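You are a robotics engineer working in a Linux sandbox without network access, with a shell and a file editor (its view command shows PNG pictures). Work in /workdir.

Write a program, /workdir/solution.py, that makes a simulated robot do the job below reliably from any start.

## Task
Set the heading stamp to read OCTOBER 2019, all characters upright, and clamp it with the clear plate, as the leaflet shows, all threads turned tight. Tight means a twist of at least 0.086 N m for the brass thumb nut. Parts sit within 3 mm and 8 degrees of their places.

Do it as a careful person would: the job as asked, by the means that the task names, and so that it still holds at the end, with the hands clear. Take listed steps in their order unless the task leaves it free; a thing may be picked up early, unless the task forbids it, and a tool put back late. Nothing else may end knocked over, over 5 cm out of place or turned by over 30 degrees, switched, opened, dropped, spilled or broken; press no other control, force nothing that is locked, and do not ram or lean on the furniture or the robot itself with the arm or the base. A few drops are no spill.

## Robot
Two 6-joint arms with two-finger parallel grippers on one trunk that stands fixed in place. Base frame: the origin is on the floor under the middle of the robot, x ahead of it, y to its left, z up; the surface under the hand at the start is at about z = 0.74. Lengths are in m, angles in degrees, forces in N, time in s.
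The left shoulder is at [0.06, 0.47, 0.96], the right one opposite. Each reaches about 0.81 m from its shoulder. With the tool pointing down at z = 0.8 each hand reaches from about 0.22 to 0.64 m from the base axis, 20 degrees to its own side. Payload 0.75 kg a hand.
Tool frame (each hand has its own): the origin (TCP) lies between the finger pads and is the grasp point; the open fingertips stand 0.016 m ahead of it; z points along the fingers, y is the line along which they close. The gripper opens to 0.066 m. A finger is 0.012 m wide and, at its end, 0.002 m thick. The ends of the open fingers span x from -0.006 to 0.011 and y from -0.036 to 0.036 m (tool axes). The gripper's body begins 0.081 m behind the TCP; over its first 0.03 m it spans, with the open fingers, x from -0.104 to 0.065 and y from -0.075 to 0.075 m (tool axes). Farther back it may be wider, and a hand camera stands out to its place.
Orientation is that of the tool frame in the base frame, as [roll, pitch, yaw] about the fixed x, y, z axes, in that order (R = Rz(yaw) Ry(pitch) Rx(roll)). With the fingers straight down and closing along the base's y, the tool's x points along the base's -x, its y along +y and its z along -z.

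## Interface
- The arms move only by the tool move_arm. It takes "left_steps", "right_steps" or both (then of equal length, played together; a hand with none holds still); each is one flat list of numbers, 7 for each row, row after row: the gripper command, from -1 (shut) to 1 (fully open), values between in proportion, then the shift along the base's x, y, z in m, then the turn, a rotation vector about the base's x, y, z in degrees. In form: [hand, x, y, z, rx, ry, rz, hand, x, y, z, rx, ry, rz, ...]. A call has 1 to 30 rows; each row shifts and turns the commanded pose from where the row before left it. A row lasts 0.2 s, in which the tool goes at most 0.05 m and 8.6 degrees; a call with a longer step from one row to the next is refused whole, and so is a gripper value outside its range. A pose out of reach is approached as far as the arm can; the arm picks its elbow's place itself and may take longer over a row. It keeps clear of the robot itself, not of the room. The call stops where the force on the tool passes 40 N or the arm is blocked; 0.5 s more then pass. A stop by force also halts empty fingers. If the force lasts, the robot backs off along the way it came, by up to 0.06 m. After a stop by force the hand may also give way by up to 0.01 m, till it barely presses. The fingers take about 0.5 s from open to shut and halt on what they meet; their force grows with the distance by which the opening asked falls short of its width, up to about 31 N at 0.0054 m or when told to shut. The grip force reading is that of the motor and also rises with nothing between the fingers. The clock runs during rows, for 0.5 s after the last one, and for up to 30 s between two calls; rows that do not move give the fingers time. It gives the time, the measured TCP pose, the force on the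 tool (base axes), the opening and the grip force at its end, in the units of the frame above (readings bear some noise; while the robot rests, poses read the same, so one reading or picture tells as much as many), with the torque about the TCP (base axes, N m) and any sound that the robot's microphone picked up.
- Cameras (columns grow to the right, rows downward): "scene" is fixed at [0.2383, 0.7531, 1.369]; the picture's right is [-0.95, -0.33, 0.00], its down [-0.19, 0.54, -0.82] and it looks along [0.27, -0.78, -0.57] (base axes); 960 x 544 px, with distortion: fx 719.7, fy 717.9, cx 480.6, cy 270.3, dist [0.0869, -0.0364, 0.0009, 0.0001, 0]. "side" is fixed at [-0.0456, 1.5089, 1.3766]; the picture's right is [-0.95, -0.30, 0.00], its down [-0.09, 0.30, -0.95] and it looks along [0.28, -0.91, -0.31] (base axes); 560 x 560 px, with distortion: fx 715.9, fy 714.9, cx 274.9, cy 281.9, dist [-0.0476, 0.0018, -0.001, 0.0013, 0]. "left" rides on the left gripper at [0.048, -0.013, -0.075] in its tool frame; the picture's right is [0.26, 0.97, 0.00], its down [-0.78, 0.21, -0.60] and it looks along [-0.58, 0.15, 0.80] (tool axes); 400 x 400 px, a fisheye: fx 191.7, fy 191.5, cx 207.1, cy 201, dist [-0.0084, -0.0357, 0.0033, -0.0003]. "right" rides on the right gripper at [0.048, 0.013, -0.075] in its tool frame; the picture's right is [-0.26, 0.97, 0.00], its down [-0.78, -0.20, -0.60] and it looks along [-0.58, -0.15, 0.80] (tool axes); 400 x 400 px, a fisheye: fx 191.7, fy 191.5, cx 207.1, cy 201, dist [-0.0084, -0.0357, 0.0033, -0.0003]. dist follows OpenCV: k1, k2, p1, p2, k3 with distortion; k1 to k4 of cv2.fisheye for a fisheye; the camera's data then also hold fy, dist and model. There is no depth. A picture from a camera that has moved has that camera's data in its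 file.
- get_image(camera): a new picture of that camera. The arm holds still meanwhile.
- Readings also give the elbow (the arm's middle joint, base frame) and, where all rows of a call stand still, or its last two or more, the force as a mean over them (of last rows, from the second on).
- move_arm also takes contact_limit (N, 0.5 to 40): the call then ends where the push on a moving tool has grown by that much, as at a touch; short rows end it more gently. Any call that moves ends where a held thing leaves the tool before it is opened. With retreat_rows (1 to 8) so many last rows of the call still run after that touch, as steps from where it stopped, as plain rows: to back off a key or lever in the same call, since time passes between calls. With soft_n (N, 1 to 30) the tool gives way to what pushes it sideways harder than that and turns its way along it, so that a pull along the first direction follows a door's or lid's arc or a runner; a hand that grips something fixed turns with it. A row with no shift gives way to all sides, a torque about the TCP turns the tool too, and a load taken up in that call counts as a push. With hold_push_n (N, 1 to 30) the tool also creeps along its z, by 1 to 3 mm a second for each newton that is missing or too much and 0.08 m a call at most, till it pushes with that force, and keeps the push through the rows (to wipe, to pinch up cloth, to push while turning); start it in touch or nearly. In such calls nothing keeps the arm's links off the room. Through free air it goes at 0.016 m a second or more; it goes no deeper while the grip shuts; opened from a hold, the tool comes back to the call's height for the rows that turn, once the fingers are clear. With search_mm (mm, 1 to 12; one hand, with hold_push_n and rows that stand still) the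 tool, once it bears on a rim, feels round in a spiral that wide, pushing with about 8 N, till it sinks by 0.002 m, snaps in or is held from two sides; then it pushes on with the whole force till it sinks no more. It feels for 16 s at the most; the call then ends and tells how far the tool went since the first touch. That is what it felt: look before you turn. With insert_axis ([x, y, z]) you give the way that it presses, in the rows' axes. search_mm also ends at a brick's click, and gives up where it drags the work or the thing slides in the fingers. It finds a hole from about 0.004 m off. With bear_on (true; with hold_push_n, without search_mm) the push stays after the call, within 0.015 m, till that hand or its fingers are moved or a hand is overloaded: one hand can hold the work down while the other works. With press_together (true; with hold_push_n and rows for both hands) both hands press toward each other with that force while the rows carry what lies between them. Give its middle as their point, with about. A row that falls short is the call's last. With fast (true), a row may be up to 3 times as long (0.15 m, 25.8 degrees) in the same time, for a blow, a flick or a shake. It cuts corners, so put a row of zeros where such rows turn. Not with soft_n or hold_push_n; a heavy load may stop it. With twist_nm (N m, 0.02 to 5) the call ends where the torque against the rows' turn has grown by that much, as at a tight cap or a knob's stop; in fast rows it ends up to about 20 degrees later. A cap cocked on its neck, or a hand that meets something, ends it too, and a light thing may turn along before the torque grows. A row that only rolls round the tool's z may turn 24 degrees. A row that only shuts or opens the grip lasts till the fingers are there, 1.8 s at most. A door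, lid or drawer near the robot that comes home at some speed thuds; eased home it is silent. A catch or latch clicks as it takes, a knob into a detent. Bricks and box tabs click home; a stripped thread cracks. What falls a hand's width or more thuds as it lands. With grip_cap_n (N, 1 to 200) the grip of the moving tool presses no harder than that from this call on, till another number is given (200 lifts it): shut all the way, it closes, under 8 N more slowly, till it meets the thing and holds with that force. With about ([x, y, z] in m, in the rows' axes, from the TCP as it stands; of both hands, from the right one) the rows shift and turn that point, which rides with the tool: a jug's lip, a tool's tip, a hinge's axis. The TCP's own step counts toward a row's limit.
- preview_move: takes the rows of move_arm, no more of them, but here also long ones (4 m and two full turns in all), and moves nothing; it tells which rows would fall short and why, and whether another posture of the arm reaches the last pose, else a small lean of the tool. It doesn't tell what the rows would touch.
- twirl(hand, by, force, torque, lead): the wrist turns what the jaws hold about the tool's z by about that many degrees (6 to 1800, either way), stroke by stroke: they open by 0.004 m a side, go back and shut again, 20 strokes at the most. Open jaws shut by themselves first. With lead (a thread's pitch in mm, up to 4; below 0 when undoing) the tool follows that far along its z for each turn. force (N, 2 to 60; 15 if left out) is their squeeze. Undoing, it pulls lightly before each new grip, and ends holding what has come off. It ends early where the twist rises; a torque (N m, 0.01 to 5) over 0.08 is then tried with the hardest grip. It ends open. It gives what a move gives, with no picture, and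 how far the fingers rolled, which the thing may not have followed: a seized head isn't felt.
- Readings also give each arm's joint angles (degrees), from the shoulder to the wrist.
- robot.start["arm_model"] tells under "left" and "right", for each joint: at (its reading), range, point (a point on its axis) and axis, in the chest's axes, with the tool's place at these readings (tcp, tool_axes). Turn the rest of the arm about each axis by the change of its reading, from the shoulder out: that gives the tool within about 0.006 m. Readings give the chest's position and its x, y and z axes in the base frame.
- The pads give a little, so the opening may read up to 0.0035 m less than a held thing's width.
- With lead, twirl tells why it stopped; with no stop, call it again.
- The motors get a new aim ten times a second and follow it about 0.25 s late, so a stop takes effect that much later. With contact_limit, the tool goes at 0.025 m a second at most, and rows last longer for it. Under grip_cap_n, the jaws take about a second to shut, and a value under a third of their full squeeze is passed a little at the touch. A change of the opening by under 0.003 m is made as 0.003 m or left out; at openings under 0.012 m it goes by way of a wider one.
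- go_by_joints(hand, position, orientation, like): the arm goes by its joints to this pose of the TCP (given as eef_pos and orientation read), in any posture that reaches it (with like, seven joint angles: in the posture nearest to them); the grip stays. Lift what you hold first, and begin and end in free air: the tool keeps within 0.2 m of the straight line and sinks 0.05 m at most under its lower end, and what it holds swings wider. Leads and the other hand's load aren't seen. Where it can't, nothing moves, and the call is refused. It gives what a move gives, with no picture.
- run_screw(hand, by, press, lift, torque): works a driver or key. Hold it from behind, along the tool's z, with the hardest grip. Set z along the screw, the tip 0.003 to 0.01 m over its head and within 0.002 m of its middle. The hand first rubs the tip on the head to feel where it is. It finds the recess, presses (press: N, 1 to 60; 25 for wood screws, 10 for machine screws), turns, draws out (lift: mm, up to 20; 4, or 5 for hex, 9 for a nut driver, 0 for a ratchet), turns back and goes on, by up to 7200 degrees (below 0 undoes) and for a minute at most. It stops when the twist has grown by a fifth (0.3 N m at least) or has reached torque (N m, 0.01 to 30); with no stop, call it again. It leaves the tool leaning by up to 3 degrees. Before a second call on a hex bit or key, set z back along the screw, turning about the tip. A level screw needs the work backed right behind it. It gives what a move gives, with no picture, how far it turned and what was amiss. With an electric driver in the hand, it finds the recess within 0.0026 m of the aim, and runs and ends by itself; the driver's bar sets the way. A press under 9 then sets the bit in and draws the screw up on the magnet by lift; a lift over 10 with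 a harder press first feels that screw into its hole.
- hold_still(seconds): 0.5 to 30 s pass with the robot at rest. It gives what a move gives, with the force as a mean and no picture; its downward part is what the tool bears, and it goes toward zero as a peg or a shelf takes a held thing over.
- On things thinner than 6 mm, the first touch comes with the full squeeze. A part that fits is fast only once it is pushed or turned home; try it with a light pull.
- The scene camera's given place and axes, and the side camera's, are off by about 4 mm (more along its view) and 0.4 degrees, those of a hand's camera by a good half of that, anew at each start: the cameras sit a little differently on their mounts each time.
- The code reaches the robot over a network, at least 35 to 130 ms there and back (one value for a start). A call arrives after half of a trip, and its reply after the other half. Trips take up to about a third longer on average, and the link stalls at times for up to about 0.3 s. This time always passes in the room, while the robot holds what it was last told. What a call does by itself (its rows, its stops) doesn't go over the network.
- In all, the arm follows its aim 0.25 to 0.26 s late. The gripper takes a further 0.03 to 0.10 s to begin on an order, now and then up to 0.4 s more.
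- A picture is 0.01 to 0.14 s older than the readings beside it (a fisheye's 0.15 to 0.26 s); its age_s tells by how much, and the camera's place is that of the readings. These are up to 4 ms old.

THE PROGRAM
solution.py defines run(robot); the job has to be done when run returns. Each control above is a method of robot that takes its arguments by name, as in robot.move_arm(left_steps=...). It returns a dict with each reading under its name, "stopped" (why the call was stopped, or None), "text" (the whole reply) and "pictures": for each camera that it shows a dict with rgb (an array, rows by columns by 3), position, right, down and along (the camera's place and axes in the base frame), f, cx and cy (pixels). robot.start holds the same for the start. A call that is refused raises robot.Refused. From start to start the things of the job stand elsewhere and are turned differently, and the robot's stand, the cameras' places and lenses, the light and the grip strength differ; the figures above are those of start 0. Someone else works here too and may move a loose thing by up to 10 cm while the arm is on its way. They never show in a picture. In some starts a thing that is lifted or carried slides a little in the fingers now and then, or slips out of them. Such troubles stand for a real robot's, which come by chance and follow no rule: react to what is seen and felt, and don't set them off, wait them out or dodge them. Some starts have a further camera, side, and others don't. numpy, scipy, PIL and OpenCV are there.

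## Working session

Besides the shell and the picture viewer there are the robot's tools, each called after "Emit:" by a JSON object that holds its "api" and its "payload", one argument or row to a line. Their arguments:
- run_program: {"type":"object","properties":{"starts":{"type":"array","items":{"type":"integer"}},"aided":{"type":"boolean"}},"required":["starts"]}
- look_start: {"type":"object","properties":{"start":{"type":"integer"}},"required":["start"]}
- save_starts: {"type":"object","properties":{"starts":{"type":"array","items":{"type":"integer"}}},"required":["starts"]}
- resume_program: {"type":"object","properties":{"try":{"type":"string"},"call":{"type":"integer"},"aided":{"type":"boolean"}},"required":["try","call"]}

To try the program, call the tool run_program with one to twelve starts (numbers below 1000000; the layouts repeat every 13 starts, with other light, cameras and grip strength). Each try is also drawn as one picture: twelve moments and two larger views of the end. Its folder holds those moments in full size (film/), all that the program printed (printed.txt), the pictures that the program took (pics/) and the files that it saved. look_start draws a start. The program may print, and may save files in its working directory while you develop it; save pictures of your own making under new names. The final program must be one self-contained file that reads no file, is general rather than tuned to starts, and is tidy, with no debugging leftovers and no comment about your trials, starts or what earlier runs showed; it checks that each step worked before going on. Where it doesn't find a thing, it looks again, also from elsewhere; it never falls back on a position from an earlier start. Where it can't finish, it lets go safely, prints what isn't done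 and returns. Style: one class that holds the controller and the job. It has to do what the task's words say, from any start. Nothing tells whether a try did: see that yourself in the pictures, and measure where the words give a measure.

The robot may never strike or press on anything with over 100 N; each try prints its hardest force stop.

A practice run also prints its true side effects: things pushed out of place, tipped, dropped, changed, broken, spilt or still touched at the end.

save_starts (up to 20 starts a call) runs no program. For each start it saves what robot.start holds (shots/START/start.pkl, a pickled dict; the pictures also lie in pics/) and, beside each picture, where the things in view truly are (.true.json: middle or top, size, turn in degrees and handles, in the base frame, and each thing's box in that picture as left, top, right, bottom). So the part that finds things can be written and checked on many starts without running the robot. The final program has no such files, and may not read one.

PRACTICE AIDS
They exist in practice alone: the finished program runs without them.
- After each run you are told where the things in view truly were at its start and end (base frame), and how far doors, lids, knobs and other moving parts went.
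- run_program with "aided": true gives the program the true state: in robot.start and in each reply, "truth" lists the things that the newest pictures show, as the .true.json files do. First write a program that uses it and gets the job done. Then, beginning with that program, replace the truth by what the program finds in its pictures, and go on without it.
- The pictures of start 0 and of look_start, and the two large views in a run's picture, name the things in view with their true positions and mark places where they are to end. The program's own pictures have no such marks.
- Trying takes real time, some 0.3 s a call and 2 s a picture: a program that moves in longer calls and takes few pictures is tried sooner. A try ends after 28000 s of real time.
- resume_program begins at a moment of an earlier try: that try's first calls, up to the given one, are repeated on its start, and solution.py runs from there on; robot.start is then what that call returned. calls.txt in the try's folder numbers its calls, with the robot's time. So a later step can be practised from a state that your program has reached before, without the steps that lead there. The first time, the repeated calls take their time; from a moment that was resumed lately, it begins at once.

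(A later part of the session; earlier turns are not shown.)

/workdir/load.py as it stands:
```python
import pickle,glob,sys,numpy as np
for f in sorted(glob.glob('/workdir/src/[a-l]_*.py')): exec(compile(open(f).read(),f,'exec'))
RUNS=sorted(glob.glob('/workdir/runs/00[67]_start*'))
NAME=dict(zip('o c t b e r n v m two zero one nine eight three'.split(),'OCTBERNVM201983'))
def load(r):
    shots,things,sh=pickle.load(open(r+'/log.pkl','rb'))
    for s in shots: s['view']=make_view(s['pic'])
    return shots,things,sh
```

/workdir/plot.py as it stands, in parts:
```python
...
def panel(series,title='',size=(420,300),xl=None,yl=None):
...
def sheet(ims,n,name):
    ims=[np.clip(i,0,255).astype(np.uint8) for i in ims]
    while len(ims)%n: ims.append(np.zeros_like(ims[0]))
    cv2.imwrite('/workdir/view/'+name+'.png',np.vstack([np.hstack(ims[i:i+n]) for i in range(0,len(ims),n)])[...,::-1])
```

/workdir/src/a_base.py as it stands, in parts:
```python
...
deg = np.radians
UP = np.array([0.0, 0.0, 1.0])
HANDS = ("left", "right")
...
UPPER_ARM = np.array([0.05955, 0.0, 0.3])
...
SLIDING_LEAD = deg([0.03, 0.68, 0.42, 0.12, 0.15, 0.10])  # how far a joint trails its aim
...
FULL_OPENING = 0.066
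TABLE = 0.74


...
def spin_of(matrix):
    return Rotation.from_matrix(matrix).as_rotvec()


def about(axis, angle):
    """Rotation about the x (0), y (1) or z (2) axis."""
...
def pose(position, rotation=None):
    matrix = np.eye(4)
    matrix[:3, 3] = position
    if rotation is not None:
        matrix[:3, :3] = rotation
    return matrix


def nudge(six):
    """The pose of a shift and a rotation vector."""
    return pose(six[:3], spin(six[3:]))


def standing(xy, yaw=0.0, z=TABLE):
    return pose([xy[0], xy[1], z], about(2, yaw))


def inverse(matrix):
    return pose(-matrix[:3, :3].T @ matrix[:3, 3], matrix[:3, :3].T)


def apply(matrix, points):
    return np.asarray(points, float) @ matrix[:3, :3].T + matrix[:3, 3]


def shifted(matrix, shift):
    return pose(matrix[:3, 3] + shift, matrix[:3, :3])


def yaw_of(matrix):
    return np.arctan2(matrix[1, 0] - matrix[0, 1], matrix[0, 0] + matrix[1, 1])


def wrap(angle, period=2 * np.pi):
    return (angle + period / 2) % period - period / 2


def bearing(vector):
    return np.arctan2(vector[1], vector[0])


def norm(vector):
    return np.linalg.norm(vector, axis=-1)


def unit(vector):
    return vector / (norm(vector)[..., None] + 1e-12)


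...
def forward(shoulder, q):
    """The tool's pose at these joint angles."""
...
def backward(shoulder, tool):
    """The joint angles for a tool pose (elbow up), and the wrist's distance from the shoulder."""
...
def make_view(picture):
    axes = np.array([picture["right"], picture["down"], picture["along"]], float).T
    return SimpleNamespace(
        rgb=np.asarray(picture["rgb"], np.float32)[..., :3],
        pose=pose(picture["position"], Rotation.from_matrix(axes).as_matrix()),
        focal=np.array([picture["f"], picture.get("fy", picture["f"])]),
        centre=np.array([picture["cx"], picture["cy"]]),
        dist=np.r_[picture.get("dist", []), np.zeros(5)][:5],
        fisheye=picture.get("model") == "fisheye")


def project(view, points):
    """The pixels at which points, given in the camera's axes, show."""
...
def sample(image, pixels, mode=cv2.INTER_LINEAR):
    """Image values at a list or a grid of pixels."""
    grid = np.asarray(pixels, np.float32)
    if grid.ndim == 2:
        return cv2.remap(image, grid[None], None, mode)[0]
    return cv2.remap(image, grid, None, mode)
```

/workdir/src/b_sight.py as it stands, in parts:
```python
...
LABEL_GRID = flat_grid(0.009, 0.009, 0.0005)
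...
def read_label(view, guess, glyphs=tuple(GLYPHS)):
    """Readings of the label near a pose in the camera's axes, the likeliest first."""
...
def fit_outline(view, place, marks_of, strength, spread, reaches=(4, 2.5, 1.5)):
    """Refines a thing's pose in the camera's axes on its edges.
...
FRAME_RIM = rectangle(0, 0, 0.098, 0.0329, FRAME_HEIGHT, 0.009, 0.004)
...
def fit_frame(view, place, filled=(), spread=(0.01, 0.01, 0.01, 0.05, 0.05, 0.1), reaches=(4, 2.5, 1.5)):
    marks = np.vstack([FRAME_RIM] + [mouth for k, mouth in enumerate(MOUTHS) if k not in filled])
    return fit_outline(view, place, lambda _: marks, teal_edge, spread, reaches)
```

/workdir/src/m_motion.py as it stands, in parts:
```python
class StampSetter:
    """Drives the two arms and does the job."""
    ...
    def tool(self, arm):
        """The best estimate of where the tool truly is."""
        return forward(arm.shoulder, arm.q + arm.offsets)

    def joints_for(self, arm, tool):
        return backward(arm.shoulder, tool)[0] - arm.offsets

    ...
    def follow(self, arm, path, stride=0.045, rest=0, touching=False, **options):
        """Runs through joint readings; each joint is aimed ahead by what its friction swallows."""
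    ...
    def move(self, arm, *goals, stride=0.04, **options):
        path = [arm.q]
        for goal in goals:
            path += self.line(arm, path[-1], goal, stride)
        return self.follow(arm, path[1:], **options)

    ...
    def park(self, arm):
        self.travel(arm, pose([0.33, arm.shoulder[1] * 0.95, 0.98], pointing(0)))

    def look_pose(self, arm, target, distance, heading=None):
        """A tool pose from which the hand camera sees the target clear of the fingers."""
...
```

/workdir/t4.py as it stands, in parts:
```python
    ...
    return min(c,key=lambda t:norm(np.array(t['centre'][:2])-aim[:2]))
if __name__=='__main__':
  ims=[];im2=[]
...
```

```bash
cd /workdir; python - <<'E'
p='/workdir/src/a_base.py'; s=open(p).read()
s=s.replace('''        fisheye=picture.get("model") == "fisheye")''','''        fisheye=picture.get("model") == "fisheye",
        clear=np.ones(np.shape(picture["rgb"])[:2], np.uint8))''')
open(p,'w').write(s)
p='/workdir/src/b_sight.py'; s=open(p).read()
s+='''

def finger_marks():
    """The outlines of the open fingers' ends as the hand camera sees them, in the tool's axes."""
    marks = []
    for side in (-1, 1):
        front, back = (np.array([TIP_X + x, side * FULL_OPENING / 2, TIP_Z]) for x in (0.0051, -0.0051))
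        for start, along, out, steps in (
                (front, (0.21, 0.41 * side, -1), (1, side / 2, 0), np.arange(3, 35, 2)),
                (back, (-0.33, 0.08 * side, -1), (0, -side, 0), np.arange(4, 45, 3)),
                (front, (-1, 0, 0), (0, -side, 1), np.arange(2, 9))):
            marks += [np.r_[start + np.array(along) * step / 1000, out, along] for step in steps]
    return np.array(marks)


def dark_edge(inside, outside, change):
    return change.sum(-1) / 30 * (inside.max(-1) < 0.7 * outside.max(-1))


def hide(view, corners, margin=2):
    """Marks what a convex body, given by corners in the camera's axes, covers of the view."""
    shares = np.linspace(0, 1, 7)[:, None, None, None]
    points = corners[:, None] * shares + corners[None] * (1 - shares)
    hull = np.int32(np.round(cv2.convexHull(np.float32(project(view, points.reshape(-1, 3))))))
    cv2.fillConvexPoly(view.clear, hull, 0)
    cv2.polylines(view.clear, [hull], True, 0, 2 * margin - 1)


def hide_hand(view, mount, width):
    """Marks the fingers, the gripper's body and the fisheye's dark corners."""
    rows, columns = np.indices(view.clear.shape)
    view.clear &= np.hypot(columns - view.centre[0], rows - view.centre[1]) < 1.0 * view.focal[0] + 5
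    view.clear &= rows < view.centre[1] + 0.7 * view.focal[1]
    for side in (-1, 1):
        corners = np.array([[0.0094, 0, 0.016], [-0.001, 0, 0.016], [0.019, 0.018, -0.028], [-0.025, 0.004, -0.055],
                            [0.02, 0.04, -0.05], [-0.03, 0.04, -0.06]]) * [1, side, 1] + [0, side * width / 2, 0]
        hide(view, apply(inverse(mount), corners))
'''
open(p,'w').write(s)
p='/workdir/src/a_base.py'; s=open(p).read()
s=s.replace("TABLE = 0.74\n","TIP_X, TIP_Z = 0.0043, 0.016  # the middle of a finger's end in the tool's axes\nTABLE = 0.74\n")
open(p,'w').write(s)
p='/workdir/load.py'; s=open(p).read()
s=s.replace("    for s in shots: s['view']=make_view(s['pic'])\n","""    for s in shots: s['view']=make_view(s['pic'])
    for h in HANDS:
        S=[s for s in shots if s['cam']==h]; v=make_view(S[0]['pic']); v.rgb=np.percentile([s['view'].rgb for s in S[:8]],70,axis=0).astype(np.float32)
        m=inverse(fit_outline(v,inverse(inverse(S[0]['read'])@v.pose),lambda _:finger_marks(),dark_edge,[.004]*3+[.004]*3,(9,5,3,2)).pose)
        hide_hand(v,m,.066)
        for s in S: s['mount']=m; s['view'].clear=v.clear.copy()
""")
open(p,'w').write(s)
E
cat > obs1.py <<'E'
from load import *
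from plot import *
import time
out={};t0=time.time();ims=[]
for r in RUNS:
    shots,things,sh=load(r); O=[]
    for i,s in enumerate(shots):
        if s['cam']=='scene': continue
        v=s['view']; cam=s['read']@s['mount']
        if i in(3,22) and len(ims)<4: ims.append(v.rgb*(.5+.5*v.clear[...,None])+(1-v.clear[...,None])*[90,0,0])
        for t in things:
            g=NAME.get(t['name'].split()[1])
            if g and t['foot_top_z'][1]>.77:
                W=standing(t['centre'],deg(t['yaw']),t['foot_top_z'][1]); L=inverse(cam)@W
                if norm(L[:3,3])>.25 or -unit(L[:3,3])@L[:3,2]<.6 or not sample(v.clear,project(v,apply(L,LABEL_GRID[::9,::9]*1.8)),0).all(): continue
                R=read_label(v,L); 
                O.append(dict(i=i,kind='label',g=g,W=W,L=L,R=R))
            if 'frame' in t['name']:
                W=standing(t['centre'],deg(t['yaw'])); L=inverse(cam)@W
                if norm(L[:3,3])>.3 or sample(v.clear,project(v,apply(L,FRAME_RIM[:,:3])),0).mean()<.6: continue
                f=max((fit_frame(v,L@pose([a,b,0]),reaches=(7,4,2.5,1.5)) for a in(-.007,0,.007) for b in (-.006,.006)),key=lambda f:f.hits)
                O.append(dict(i=i,kind='frame',W=W,L=L,f=f))
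    out[r]=O; print(r[-2:],len(O),round(time.time()-t0),[round(o['f'].score,2) for o in O if o['kind']=='frame'])
pickle.dump(out,open('obs1.pkl','wb')); sheet(ims,4,'p')
E
python obs1.py | sed 's/np.float64//g'
cat > ev1.py <<'E'
from load import *
from plot import *
out=pickle.load(open('obs1.pkl','rb')); rows=[]
for r,O in out.items():
  for o in O:
    if o['kind']!='label': continue
    R=o['R']; d=norm(o['L'][:3,3]); c=-unit(o['L'][:3,3])@o['L'][:3,2]
    if not R: rows.append((d,c,0,0,0,0,0)); continue
    e=np.degrees(yaw_of(inverse(o['L'])@R[0].pose)); e2=wrap(e,180 if o['g'] in 'O0N8' else 360)
    ok=R[0].glyph==o['g'] and abs(e2)<15
    rows.append((d,c,R[0].score,ok,e2,norm(R[0].pose[:3,3])/d,R[0].whole))
    if not ok and R[0].score>.75: print(r[-2:],o['i'],o['g'],round(d,2),round(c,2),[(x.glyph,round(x.score,3),round(np.degrees(yaw_of(inverse(o['L'])@x.pose)))) for x in R])
    if ok and o['g'] in 'O0' and d<.17: rows[-1]+=(abs(wrap(e,360))<90,)
print('updown',np.mean([r[7] for r in rows if len(r)>7]))
A=np.array([r[:7] for r in rows],float); ok=A[:,3]>0; print(len(A),ok.mean())
sheet([panel([(A[~ok,0],A[~ok,2]),(A[ok,0],A[ok,2])],'score/d',yl=(0,1)),panel([(A[ok,0],A[ok,5])],'scale'),panel([(A[~ok,6],A[~ok,2]),(A[ok,6],A[ok,2])],'score/whole',yl=(0,1))],3,'q')
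E
python ev1.py
```

```text
t1 72 2 [(0.66), (0.96), (0.72), (0.74), (0.68), (0.75), (0.76)]
t4 80 4 [(0.88), (0.93), (0.92), (0.73), (0.74), (0.76), (0.81), (0.82), (0.83)]
13 74 6 [(0.85), (0.85), (0.72), (0.85), (0.83), (0.83), (0.88)]
15 95 8 [(0.78), (0.78), (0.66), (0.8), (0.94), (0.82), (0.84), (0.86), (0.83), (0.89), (0.72)]
16 70 10 [(0.66), (0.8), (0.72), (0.71), (0.84), (0.86), (0.88), (0.86), (0.79)]
18 76 12 [(0.9), (0.94), (0.81), (0.78), (0.72), (0.7), (0.74), (0.8), (0.73), (0.77), (0.81)]
19 74 14 [(0.8), (0.25), (0.79), (0.88), (0.87), (0.81), (0.87), (0.84)]
20 80 16 [(0.7), (0.73), (0.81), (0.92), (0.98), (0.71), (0.78), (0.74), (0.74), (0.86), (0.81), (0.91), (0.9)]
21 74 18 [(0.95), (0.25), (0.85), (0.84), (0.84), (0.81), (0.82)]
22 77 20 [(0.84), (0.67), (0.85), (0.97), (0.74), (0.85), (0.85), (0.82), (0.8), (0.86)]
23 87 22 [(0.9), (0.93), (0.98), (0.82), (0.26), (0.24), (0.8), (0.74), (0.73), (0.75), (0.84), (0.7), (0.74), (0.64), (0.69)]
24 81 24 [(0.75), (0.93), (0.93), (0.68), (0.76), (0.73), (0.67)]
25 67 26 [(0.94), (0.86), (0.94), (0.86), (0.86), (0.83), (0.78), (0.81), (0.81), (0.82)]
t4 16 1 0.24 0.87 [('T', 0.782, 178)]
t4 23 B 0.24 0.69 [('0', 0.946, 179), ('8', 0.944, 178), ('B', 0.941, -2), ('8', 0.926, -1), ('0', 0.926, -1)]
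13 31 0 0.21 0.69 [('8', 0.941, -1), ('0', 0.938, -1), ('8', 0.913, 179), ('0', 0.902, 179), ('9', 0.802, 179)]
13 33 9 0.14 0.95 [('8', 0.795, 178), ('9', 0.793, -2), ('8', 0.789, -1), ('0', 0.766, -1), ('0', 0.731, 178)]
15 10 B 0.19 0.72 [('8', 0.949, -1), ('B', 0.937, -1), ('0', 0.915, -1), ('8', 0.911, 179), ('0', 0.892, 179)]
15 19 9 0.25 0.88 [('8', 0.906, 9), ('R', 0.863, 14), ('N', 0.808, 180), ('M', 0.771, 80), ('M', 0.722, -104)]
15 19 8 0.22 0.94 [('9', 0.757, 178), ('9', 0.652, -3), ('B', 0.595, -2), ('E', 0.593, -11), ('3', 0.588, -177)]
15 21 T 0.23 0.9 [('3', 0.844, 3), ('2', 0.822, 5), ('8', 0.774, 2), ('V', 0.568, -178), ('N', 0.55, -87)]
15 37 0 0.19 0.73 [('3', 0.884, 4), ('E', 0.868, -176), ('M', 0.781, -86), ('N', 0.74, -86), ('R', 0.622, -87)]
16 2 E 0.23 0.94 [('8', 0.768, 176), ('9', 0.699, 176), ('V', 0.677, 176), ('E', 0.645, -3), ('9', 0.59, -4)]
16 5 M 0.21 0.97 [('8', 0.764, -5), ('8', 0.761, 175), ('0', 0.728, -5), ('0', 0.691, 175), ('0', 0.655, -95)]
16 19 1 0.22 0.94 [('T', 0.754, -3)]
16 22 2 0.23 0.97 [('3', 0.896, -2), ('1', 0.867, -3), ('1', 0.842, 177), ('0', 0.819, -2), ('T', 0.803, -3)]
16 24 8 0.25 0.79 [('3', 0.878, -2), ('B', 0.868, 178), ('E', 0.841, 178), ('N', 0.782, -92), ('R', 0.692, -92)]
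18 16 0 0.23 0.88 [('9', 0.804, -180)]
18 21 B 0.18 0.93 [('0', 0.785, 1), ('0', 0.765, -3), ('0', 0.757, -179), ('0', 0.746, 177), ('R', 0.623, 105)]
18 21 N 0.22 0.71 [('M', 0.812, -91), ('N', 0.772, -91), ('R', 0.756, -91), ('B', 0.745, -91), ('V', 0.732, 180)]
18 26 B 0.2 0.71 [('B', 0.932, -179), ('R', 0.91, -177), ('8', 0.893, -178), ('0', 0.841, -178), ('M', 0.831, 179)]
18 28 B 0.2 0.72 [('B', 0.947, -179), ('R', 0.925, -174), ('8', 0.924, -178), ('9', 0.725, 2), ('T', 0.665, 176)]
18 29 B 0.2 0.71 [('R', 0.865, -176), ('B', 0.86, -178), ('N', 0.766, -172), ('M', 0.759, -174), ('9', 0.628, 4)]
19 36 0 0.22 0.65 [('2', 0.85, -140), ('9', 0.849, 38), ('2', 0.825, 44), ('8', 0.797, -145), ('T', 0.767, -144)]
19 40 9 0.15 0.98 [('B', 0.911, -173), ('8', 0.904, -171), ('M', 0.714, 9), ('M', 0.713, -172), ('R', 0.646, -9)]
20 15 1 0.22 0.95 [('2', 0.75, 5), ('2', 0.717, -175)]
20 17 8 0.23 0.92 [('B', 0.933, 3), ('8', 0.923, 3), ('B', 0.908, -177), ('8', 0.895, -177), ('0', 0.885, 3)]
20 30 B 0.2 0.71 [('0', 0.808, 4), ('M', 0.782, 5), ('0', 0.564, -87), ('0', 0.559, 93), ('R', 0.545, -86)]
20 31 8 0.19 0.7 [('B', 0.957, 1), ('8', 0.947, 3), ('8', 0.934, -177), ('0', 0.918, -177), ('0', 0.916, 2)]
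20 32 1 0.18 0.81 [('1', 0.89, -176), ('T', 0.84, -175), ('2', 0.771, 8), ('2', 0.724, -173), ('3', 0.72, 4)]
20 34 9 0.22 0.67 [('B', 0.917, -176), ('8', 0.883, -175), ('8', 0.857, 4), ('0', 0.85, -176), ('0', 0.849, 4)]
21 27 9 0.14 0.98 [('R', 0.801, -1)]
22 16 M 0.22 0.62 [('R', 0.861, -1), ('8', 0.785, -1), ('0', 0.753, -1), ('8', 0.75, 179), ('0', 0.696, 179)]
22 22 9 0.24 0.94 [('8', 0.935, -178), ('8', 0.921, 2), ('0', 0.916, 2), ('0', 0.915, -178), ('9', 0.908, 2)]
24 4 T 0.22 0.86 [('2', 0.752, -176), ('2', 0.727, 4)]
24 4 R 0.25 0.75 [('B', 0.883, 2), ('8', 0.848, 2), ('B', 0.848, -178), ('8', 0.812, -178), ('0', 0.808, 3)]
24 5 B 0.23 0.91 [('E', 0.889, 2), ('9', 0.794, -178)]
updown 0.9692307692307692
883 0.7214043035107588
```

View /workdir/view/q.png

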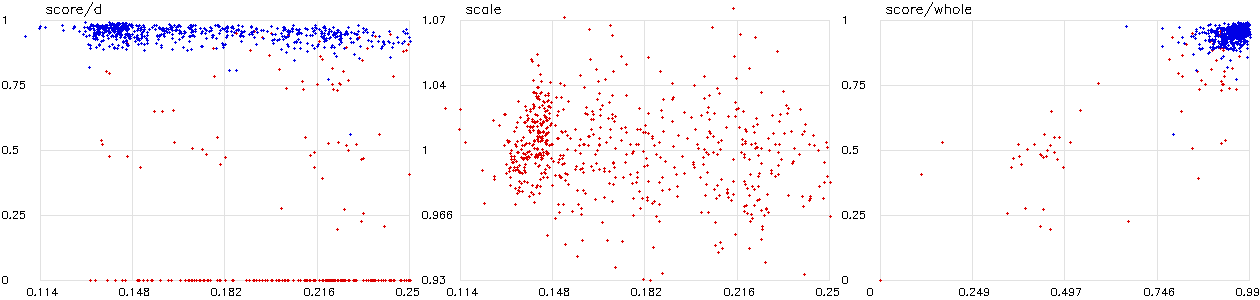

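View /workdir/view/p.png

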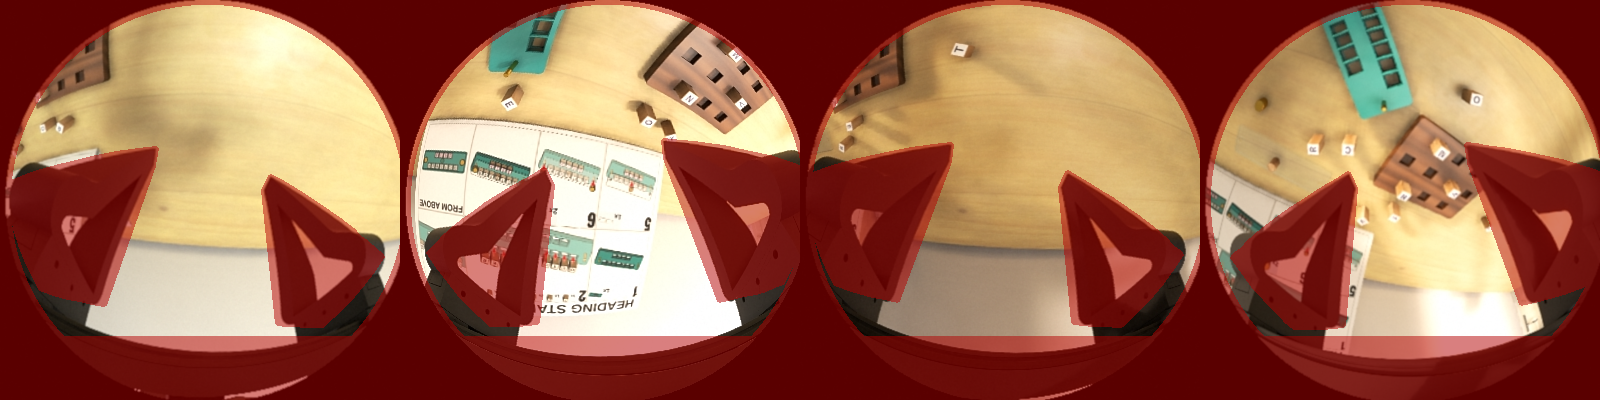

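```bash
cd /workdir; cat > ba1.py <<'E'
from load import *
np.set_printoptions(precision=2,suppress=True,linewidth=190)
out=pickle.load(open('obs1.pkl','rb'))
def grav(q):
    up=about(1,q[1]); fo=about(1,q[1]+q[2]); ha=fo@about(0,q[3])@about(1,q[4])
    a=(up@UPPER_ARM)[0]; b=fo[0,0]*.3; c=ha[0,0]*.1
    return np.array([0,(1.5*a+b+.7*c)/.7,(b+.7*c)/.3,-np.sin(q[4])*np.sin(q[3])*fo[0,0],(fo@about(0,q[3]))[1,1]*ha[0,0],0])
D=[]
for r,O in out.items():
    shots,things,sh=load(r)
    for h in HANDS:
        L=[];F=[]
        for o in O:
            s=shots[o['i']]
            if s['cam']!=h: continue
            if o['kind']=='label' and o['R'] and o['R'][0].glyph==o['g'] and o['R'][0].score>.88: L.append((o['i'],o['W'][:3,3],unit(o['R'][0].pose[:3,3])))
            if o['kind']=='frame' and o['f'].score>.6: F.append((o['i'],o['W'],o['f']))
        for s in shots: s.pop('pic'); s['pic']=0; s['given']=s['view'].pose
        D.append(SimpleNamespace(r=r,h=h,sh=sh[h],L=L,F=F,shots={i:{k:s[k] for k in('q','mount','lead','read','given')} for i,s in enumerate(shots) if s['cam']==h}))
pickle.dump(D,open('ba_data.pkl','wb'))
E
python ba1.py; cat > ba2.py <<'E'
from load import *
np.set_printoptions(precision=2,suppress=True,linewidth=190)
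D=pickle.load(open('ba_data.pkl','rb'))
def grav(q):
    up=about(1,q[1]); fo=about(1,q[1]+q[2]); ha=fo@about(0,q[3])@about(1,q[4])
    a=(up@UPPER_ARM)[0]; b=fo[0,0]*.3; c=ha[0,0]*.1
    return np.array([0,(1.5*a+b+.7*c)/.7,(b+.7*c)/.3,-np.sin(q[4])*np.sin(q[3])*fo[0,0],(fo@about(0,q[3]))[1,1]*ha[0,0],0])
# params: offsets 6, mount 6, base 6, flex 6, gain 6, backlash 6
def camera(d,s,p):
    q=s['q']; q=q+p[:6]+p[18:24]*grav(q)+p[24:30]*(q-deg([0,40,-25,0,70,0]))+p[30:36]*np.sign(s['lead'])
    return pose(d.sh)@nudge(p[12:18])@forward(np.zeros(3),q)@nudge(p[6:12])@s['mount']
def fit(d,sig,mean=np.zeros(36)):
    pts=sorted({tuple(l[1]) for l in d.L}); act=np.nonzero(sig)[0]; n=len(act)
    def parts(x):
        p=mean.copy(); p[act]+=x[:n]*sig[act]; C={i:camera(d,s,p) for i,s in d.shots.items()}
        e=x[n+3:].reshape(-1,2)*.0003; a=[];b=[]
        for i,P,ray in d.L:
            c=apply(inverse(C[i]),P+np.r_[e[pts.index(tuple(P))],0]); a.append(np.cross(ray,c)[:2]/ray[2]**.5)
        for i,W,f in d.F:
            E=inverse(f.pose)@inverse(C[i])@W@pose([x[n]*.0003,x[n+1]*.0003,0],about(2,x[n+2]*.005)); b.append(np.r_[E[:3,3],spin_of(E[:3,:3])])
        return p,np.array(a),np.array(b).reshape(-1,6)
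    def fun(x):
        p,a,b=parts(x); return np.r_[a.ravel()/.0004,(b/[.0005,.0005,.001,.008,.006,.004]).ravel(),x]
    r=optimize.least_squares(fun,np.zeros(n+3+2*len(pts)),loss='soft_l1',f_scale=2,max_nfev=6)
    return parts(r.x)
def sg(off=3,mt=0,mr=0,bt=0,br=0,flex=0,gain=0,back=0): return np.r_[[deg(off)]*6,[mt*1e-3]*3,[deg(mr)]*3,[bt*1e-3]*3,[deg(br)]*3,0,[deg(flex)]*4,0,[gain]*6,[deg(back)]*6]
if __name__=='__main__':
  for name,s in dict(off=sg(),mount=sg(mt=2,mr=.3),flex=sg(mt=2,mr=.3,flex=1),base=sg(mt=2,mr=.3,bt=3,br=.5),gain=sg(mt=2,mr=.3,gain=.02),back=sg(mt=2,mr=.3,flex=1,back=.3)).items():
    R=[fit(d,s) for d in D[1:12:2]+D[0:4:2]]
    print(name,'rms mm',np.array([np.sqrt(np.median(r[1]**2))*1.48e3 for r in R]),'frame',np.median(abs(np.vstack([r[2] for r in R])),0)*1.48*[1e3,1e3,1e3,57,57,57])
    P=np.array([r[0] for r in R])*np.r_[[57.3]*6,[1e3]*3,[57.3]*3,[1e3]*3,[57.3]*3,[57.3]*6,[100]*6,[57.3]*6]
    print('  mean',P.mean(0)[s>0]);print('  std ',P.std(0)[s>0])
E
time python ba2.py
```

```text
off rms mm [1.95 1.4  0.87 1.37 0.79 1.9  1.11 1.4 ] frame [1.94 1.87 2.13 1.02 0.98 0.84]
  mean [-0.05 -0.05  0.05  0.5  -0.24 -0.92]
  std  [0.87 0.26 0.4  2.26 0.68 1.82]
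mount rms mm [1.69 1.29 0.69 0.83 0.83 1.82 0.45 0.94] frame [1.97 1.86 1.83 1.07 1.04 0.72]
  mean [-0.05  0.14 -0.21  0.42  0.02 -0.91 -0.52  0.25 -0.59 -0.17 -0.19 -0.01]
  std  [0.86 0.31 0.42 2.26 0.69 1.74 0.36 0.82 2.01 0.28 0.19 0.02]
flex rms mm [1.68 1.28 0.8  0.79 0.85 1.8  0.47 0.96] frame [1.96 1.97 1.44 1.07 0.99 0.72]
  mean [-0.05 -0.28  0.08  0.44 -0.18 -0.9  -0.5   0.2   0.52 -0.16 -0.09 -0.01  0.15  0.   -0.29  0.45]
  std  [0.83 0.54 0.34 2.2  0.81 1.71 0.35 0.68 1.36 0.27 0.09 0.02 0.22 0.36 0.62 0.63]
base rms mm [1.49 1.17 0.78 0.63 0.88 1.8  0.43 0.9 ] frame [1.81 1.56 1.3  0.93 0.91 0.7 ]
  mean [ 0.03 -0.13 -0.11  0.45 -0.17 -0.85 -0.73  0.41 -0.71 -0.15 -0.12 -0.01 -1.17 -0.45 -0.84 -0.14  0.25  0.  ]
  std  [0.73 0.34 0.41 1.96 0.89 1.68 0.74 1.09 1.78 0.25 0.15 0.02 1.64 1.06 2.03 0.21 0.49 0.02]
gain rms mm [0.99 1.31 0.89 0.9  0.64 1.95 0.52 0.94] frame [1.71 1.42 1.1  1.08 1.31 0.63]
  mean [ 0.   -0.23  0.34  0.22 -0.42 -0.79 -0.72  0.47  0.01 -0.07 -0.03 -0.01  0.77 -0.29 -0.55 -0.01 -0.43 -0.34]
  std  [0.77 0.3  0.54 1.85 0.73 1.57 0.81 0.9  0.2  0.13 0.05 0.02 0.88 0.55 0.64 0.4  1.11 0.48]
back rms mm [1.27 1.24 0.58 0.75 0.96 1.77 0.47 0.57] frame [1.73 1.67 1.53 0.99 1.06 0.56]
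  mean [ 0.03 -0.12  0.03  0.3  -0.3  -0.85 -0.4   0.14  0.43 -0.   -0.09 -0.01 -0.05  0.2  -0.31  0.28 -0.04  0.05 -0.06  0.03 -0.07 -0.09]
  std  [0.8  0.42 0.28 2.18 0.74 1.66 0.42 0.4  0.87 0.06 0.13 0.02 0.19 0.47 0.9  0.64 0.05 0.05 0.07 0.15 0.11 0.1 ]
real	0m22.928s
user	0m27.185s
sys	0m0.016s
```

```bash
cd /workdir; cat > ba3.py <<'E'
from ba2 import *
for k in (1,5,11):
    d=D[k]; shots=load(d.r)[0]
    p,a,b=fit(d,sg(mt=1,mr=.3))
    print(d.r[-2:],d.h,np.degrees(p[:6]))
    for i in d.shots:
        m=[j for j,l in enumerate(d.L) if l[0]==i]; f=[j for j,l in enumerate(d.F) if l[0]==i]
        if m or f: print(i,shots[i]['tag'][:9].ljust(9),np.degrees(shots[i]['q']).round(0),np.sign(shots[i]['lead']).astype(int),len(m),(a[m].mean(0)*1e3) if m else '',(a[m].std(0)*1e3) if len(m)>1 else '',b[f[0]]*[1e3,1e3,1e3,57,57,57] if f else '')
E
python ba3.py | cut -c1-200
```

```text
t1 right [ 1.23  0.21  0.07 -2.29 -1.34 -0.1 ]
16 survey    [  3.  53. -57.   0.  90.  -0.] [-1  1 -1 -1  1 -1] 1 [ 4.86 -3.1 ]  
18 survey    [ 30.  30. -17.   1.  76.  -0.] [ 1 -1  1 -1  1  1] 0   [-0.85 -2.5   2.    0.38 -2.91 -0.14]
21 survey    [ 46.  54. -58.   2.  87.  -1.] [-1  1 -1 -1  1 -1] 2 [0.96 5.61] [0.74 0.49] [-6.72  4.24  2.13  0.79 -1.29 -1.3 ]
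22 survey    [ 37.  55. -54.   0.  61.  -1.] [-1  1 -1 -1 -1  1] 1 [5.08 1.92]  
24 stamp fra [ 37.  58. -52.   0.  84. -44.] [ 1 -1  1 -1 -1  1] 0   [ 1.72  1.5  -0.26  0.68 -1.88  0.35]
25 stamp fra [ 37.  60. -55.  -1.  86. -20.] [-1  1 -1 -1  1  1] 0   [ 1.83  0.02 -1.32  1.14 -1.86  0.57]
26 stamp fra [ 38.  54. -42.   1.  80. -85.] [ 1 -1  1 -1 -1 -1] 1 [-0.84 -5.11]  [ 2.06 -0.72  0.39  1.06 -3.02 -2.5 ]
27 stamp fra [ 38.  56. -49.  -1.  82. -50.] [-1  1 -1  1  1  1] 0   [ 2.92 -0.17 -0.58  0.69 -2.17  1.68]
28 letter t  [ 44.  55. -45.  -2.  73.  12.] [-1 -1 -1  1  1 -1] 2 [0.22 0.52] [0.14 0.79] [ 0.02  1.49 -0.11  0.83 -1.46  0.27]
29 letter c  [ 55.  60. -56.  -0.  86. -87.] [-1  1 -1 -1 -1 -1] 2 [0.63 3.29] [0.01 0.87] 
30 letter b  [ 50.  35.  -9.  -0.  64. -13.] [ 1  1  1 -1  1  1] 1 [-3.1   1.86]  
31 letter o  [40. 28.  3. -0. 58. 52.] [-1  1 -1  1  1  1] 2 [ 0.46 -0.37] [0.09 0.16] 
32 figure ei [30. 26.  8. -0. 56. 18.] [-1  1 -1 -1  1 -1] 2 [-0.34  0.42] [0.23 0.56] 
33 figure th [21. 18. 21.  0. 51. 12.] [ 1  1 -1 -1 -1 -1] 2 [ 1.53 -0.28] [0.46 0.9 ] 
34 figure ze [ 21.   3.  44.   0.  43. -73.] [-1 -1 -1 -1  1 -1] 1 [-0.75  0.28]  
35 figure ni [25.  3. 44. -1. 44. 66.] [ 1 -1  1  1 -1  1] 1 [-1.08  1.46]  
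36 figure ni [ 33.   1.  46.   1.  43. -86.] [ 1 -1  1 -1 -1 -1] 1 [-1.42  0.47]  
37 figure on [ 14.  39. -16.   0.  67.  30.] [ 1 -1  1  1 -1 -1] 1 [-2.37 -1.69]  
38 figure tw [  6.  50. -37.  -0.  77.  56.] [-1 -1  1  1 -1 -1] 1 [-3.83 -1.24]  
39 brass thu [  0.  40. -17.  -0.  68.  37.] [-1 -1  1 -1  1  1] 1 [-3.37  0.07]  
41 brass thu [ 23.  45. -27.   0.  72.  19.] [ 1  1 -1 -1  1 -1] 1 [-1.46 -1.35]  
42 brass thu [ 23.  46. -28.   0.  73.  -1.] [ 1  1 -1 -1  1 -1] 1 [ 1.97 -2.07]  
13 right [ 0.45  0.36 -0.54 -1.28  0.73 -1.4 ]
22 survey    [45.  5. 21. -0. 64. 45.] [ 1 -1  1  1 -1  1] 0   [-3.95  4.38 -2.09  0.3  -0.32  0.57]
23 survey    [ 60.  35. -24.  -0.  79.  61.] [ 1  1 -1  1  1  1] 0   [ 4.65  1.52 -0.03 -0.03 -0.26 -0.09]
24 survey    [ 47.  54. -59.   1.  87.  -0.] [-1  1 -1 -1  1 -1] 2 [1.91 1.61] [0.14 0.24] 
25 survey    [ 37.  55. -54.   1.  61.  -1.] [-1  1 -1 -1 -1  1] 1 [2.72 1.1 ]  
28 figure tw [ 44.  59. -53.  -1.  68.   7.] [ 1  1 -1 -1  1 -1] 3 [-1.09 -0.52] [0.63 0.26] 
29 figure ze [ 48.  60. -56.  -0.  86. -35.] [ 1 -1  1 -1 -1  1] 2 [-0.69 -0.74] [0.29 0.59] 
30 brass thu [ 32.  44. -24.  -0.  71.  84.] [-1 -1  1  1 -1 -1] 1 [ 0.29 -0.39]  
32 figure ei [ 27.  48. -33.   0.  75. -59.] [-1 -1  1 -1 -1  1] 1 [ 0.26 -0.2 ]  
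33 figure ni [ 23.  57. -51.   1.  75.  -9.] [ 1 -1  1  1 -1 -1] 1 [ 0.05 -0.37]  
37 figure pe [ 23.  40. -18.   0.  68. -50.] [ 1 -1 -1 -1  1 -1] 2 [-0.06 -0.24] [0.48 0.03] 
38 figure pe [ 20.  40. -19.  -2.  71.  60.] [-1 -1  1  1 -1  1] 2 [0.33 0.63] [0.52 0.23] 
39 figure on [ 26.  12.  30.  -0.  48. -65.] [-1 -1  1 -1 -1 -1] 1 [-0.32  0.46]  [ 0.27  0.13  0.76  0.43  0.11 -0.14]
40 stamp fra [ 50.  23.  12.  -1.  55. -15.] [ 1 -1 -1  1  1  1] 0   [ 0.42  0.5  -1.17  0.55 -0.06  0.07]
41 stamp fra [ 49.  23.  12.  -0.  55. -11.] [-1 -1  1  1 -1  1] 0   [ 0.01 -0.27 -0.61  0.49 -0.07  0.72]
42 stamp fra [ 50.  23.  13.   1.  54. -37.] [ 1 -1  1 -1  1 -1] 0   [ 0.24 -0.51 -1.32 -0.24  0.17  0.03]
43 stamp fra [ 51.  22.  15.   1.  53. -66.] [ 1 -1  1 -1 -1 -1] 0   [ 0.12 -0.21 -1.25  0.09  0.16 -0.86]
18 right [ 0.5   0.04 -0.06 -1.   -0.79  0.26]
14 survey    [ 4. 18.  5. -0. 67. -0.] [-1  1 -1 -1  1 -1] 3 [ 3.08 -3.29] [0.19 0.1 ] 
15 survey    [  3.  54. -59.  -0.  91.   0.] [-1  1 -1 -1  1  1] 1 [-0.49 -2.57]  
17 survey    [ 31.  31. -17.  -0.  75.  -0.] [ 1 -1  1 -1  1  1] 0   [-1.   11.22 -2.32  1.7  -0.56 -0.34]
20 survey    [ 46.  53. -57.   2.  86.  -0.] [-1  1 -1 -1  1 -1] 0   [-4.05 -1.87 -1.61  1.04 -0.35 -0.83]
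21 survey    [ 37.  56. -55.   0.  61.  -0.] [-1  1 -1 -1 -1  1] 2 [4.61 4.09] [1.5  2.52] 
22 letter r  [ 45.  61. -56. -17.  66.  41.] [ 1  1  1 -1 -1  1] 1 [-1.33  3.61]  
23 letter b  [ 41.  63. -59. -21.  74.  62.] [-1 -1  1  1  1 -1] 2 [0.6  3.09] [0.77 0.13] 
24 brass thu [ 32.  60. -56.  -3.  83.  47.] [-1  1  1 -1  1  1] 3 [-0.37  0.35] [1.31 0.5 ] [-1.22  1.74 -5.45  1.03 -1.34 -0.45]
25 brass thu [ 32.  62. -60.   1.  85.   7.] [ 1 -1  1 -1 -1 -1] 0   [-2.16  2.12 -5.32  0.74 -0.95 -1.26]
26 stamp fra [ 38.  52. -40.   0.  79.  26.] [-1  1  1 -1 -1 -1] 1 [-1.76  1.33]  [-1.57  1.35 -3.15  0.67 -0.79 -0.4 ]
27 stamp fra [ 38.  49. -35.  -2.  76.  63.] [-1 -1  1  1 -1  1] 0   [-2.08  0.82 -2.95  0.47 -0.69  0.64]
28 stamp fra [ 38.  51. -39.   1.  78.  29.] [ 1  1 -1 -1 -1 -1] 1 [-2.58 -0.88]  [-0.7   2.02 -3.3   0.98 -0.94 -1.25]
29 stamp fra [ 39.  53. -42.   1.  80.   7.] [ 1  1  1 -1 -1 -1] 1 [-1.86  0.43]  [-1.77  1.13 -2.77  1.39 -0.61 -0.76]
30 clear cla [ 51.  29.   2.   0.  59. -81.] [ 1 -1  1 -1 -1 -1] 0   [-2.81 -0.78  0.83  1.3   0.2   0.34]
31 clear cla [48. 32. -4. -2. 64. 51.] [-1 -1 -1  1 -1  1] 0   [-3.26  0.7   0.87  1.83  0.18  0.87]
32 letter t  [ 30.  14.  27.  -0.  48. -40.] [-1 -1 -1  1  1  1] 1 [-0.94  1.16]  
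33 figure ni [11. 15. 26. -1. 49. -3.] [-1 -1 -1  1  1  1] 4 [ 0.41 -0.65] [0.73 0.91] 
34 figure on [ 1. 14. 28.  0. 49. 77.] [ 1 -1  1  1 -1  1] 2 [-2.51 -1.85] [0.43 0.15] 
35 figure th [ 15.  30.   0.  -0.  60. -64.] [-1 -1  1 -1  1  1] 2 [0.42 1.07] [0.28 0.18] 
36 figure ei [ 22.  36. -11.  -1.  65.  14.] [-1  1  1  1 -1 -1] 2 [-0.39  0.08] [0.19 0.25] [ 1.78  1.4  -4.03  1.77 -1.2  -0.21]
37 brass thu [ 16.  60. -56.  -2.  82.  20.] [-1  1 -1  1 -1 -1] 2 [-0.04 -2.65] [0.27 0.49] 
38 brass thu [ 16.  60. -57.   1.  83.  -3.] [ 1  1 -1 -1  1 -1] 1 [ 2.73 -3.57]  
39 figure ze [ 17.  56. -46.   9.  62. -28.] [ 1  1  1 -1 -1  1] 1 [0.87 0.87]  
40 letter o  [ 28.  60. -54.  -8.  66.  23.] [-1 -1 -1  1 -1 -1] 2 [1.15 0.06] [0.46 0.78] 
42 figure tw [ -2.  49. -34.   0.  76.  88.] [1 1 1 1 1 1] 1 [-2.62 -0.63]  
```

```bash
cd /workdir; cat > src/dev_collect.py <<'E'

import pickle
def run(robot):
    s=StampSetter(robot); shots=[]; things={}; stats=[]
    def note(r):
        for t in r.get('truth',[]) if isinstance(r.get('truth'),list) else r.get('truth',{}).get('things',[]): things[(t['name'],round(t['centre'][0],2),round(t['centre'][1],2))]=t
    note(robot.start)
    def shot(cam,tag):
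        r=robot.get_image(camera=cam); note(r)
        a=s.arms.get(cam)
        shots.append(dict(tag=tag,cam=cam,pic=r['pictures'][cam],read=a and a.read,q=a and a.q,width=a and a.width,lead=a and a.lead))
    for a in s.arms.values(): s.park(a)
    shot('scene','scene')
    rng=np.random.default_rng(int(robot.start['left_eef_pos'][0]*1e4))
    def go(a,T,rest=3):
        here=s.tool(a); stops=[shifted(p,UP*(.84-p[2,3])) for p in (here,T) if p[2,3]<.836]
        s.move(a,*stops,T,rest=rest)
    for a,ys in ((s.arms['left'],(.33,.18,.03)),(s.arms['right'],(-.47,-.32,-.17,-.02))):
        for k,y in enumerate(ys):
            for x in (.31,.47,.63)[::1-2*(k%2)]:
                c=np.array([x,y,TABLE+.02]); T=s.look_pose(a,c,.21)
                go(a,T); shot(a.name,'survey')
        todo=[t for t in list(things.values()) if 'leaf' not in t['name'] and 'holder' not in t['name'] and min(s.arms.values(),key=lambda b:norm(np.array(t['centre'][:2])-b.shoulder[:2])) is a]
        while todo:
            t=min(todo,key=lambda t:norm(np.array(t['centre'])-s.tool(a)[:3,3])); todo.remove(t)
            c=np.array([*t['centre'][:2],.773])
            for rep in range(4 if 'frame' in t['name'] else 3 if 'plate' in t['name'] else 1):
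                T=None
                for k in range(5):
                    if T is None or T[2,2]>-.9: T=s.look_pose(a,c,.14,bearing(c-a.shoulder)+rng.uniform(-2.2,2.2)*(k<4))
                if T is None: continue
                go(a,T); shot(a.name,t['name'])
                if rep==0:
                    mode=rng.integers(4); qg=s.joints_for(a,T)
                    d=deg([[1,3,-2,2,-2,2],[.6,2,-1.5,1.2,-1.5,1.2],[1,3,-2,2,-2,2],[0,2,-1.5,0,-1.5,0]][mode]); E=[]
                    for k in range(5):
                        s.follow(a,[qg-d*f for f in ((1,1,.4,0),(1,1,.4,0),(1,1,.6,.3,.1,0),(1,1,.4,0))[mode]],rest=1)
                        if mode!=3: a.lead=np.sign(d)*SLIDING_LEAD
                        E.append((a.q-qg,about(2,-qg[0])@(s.tool(a)[:3,3]-T[:3,3])))
                    stats.append((mode,qg,backward(a.shoulder,T)[1],E))
        s.park(a)
    pickle.dump(stats,open('stats.pkl','wb'))
    pickle.dump((shots,list(things.values()),{h:a.shoulder for h,a in s.arms.items()}),open('log.pkl','wb'))
E
cat src/a_base.py src/m_motion.py src/dev_collect.py > solution.py; python -c "import solution"
```

```text
(no output)
```

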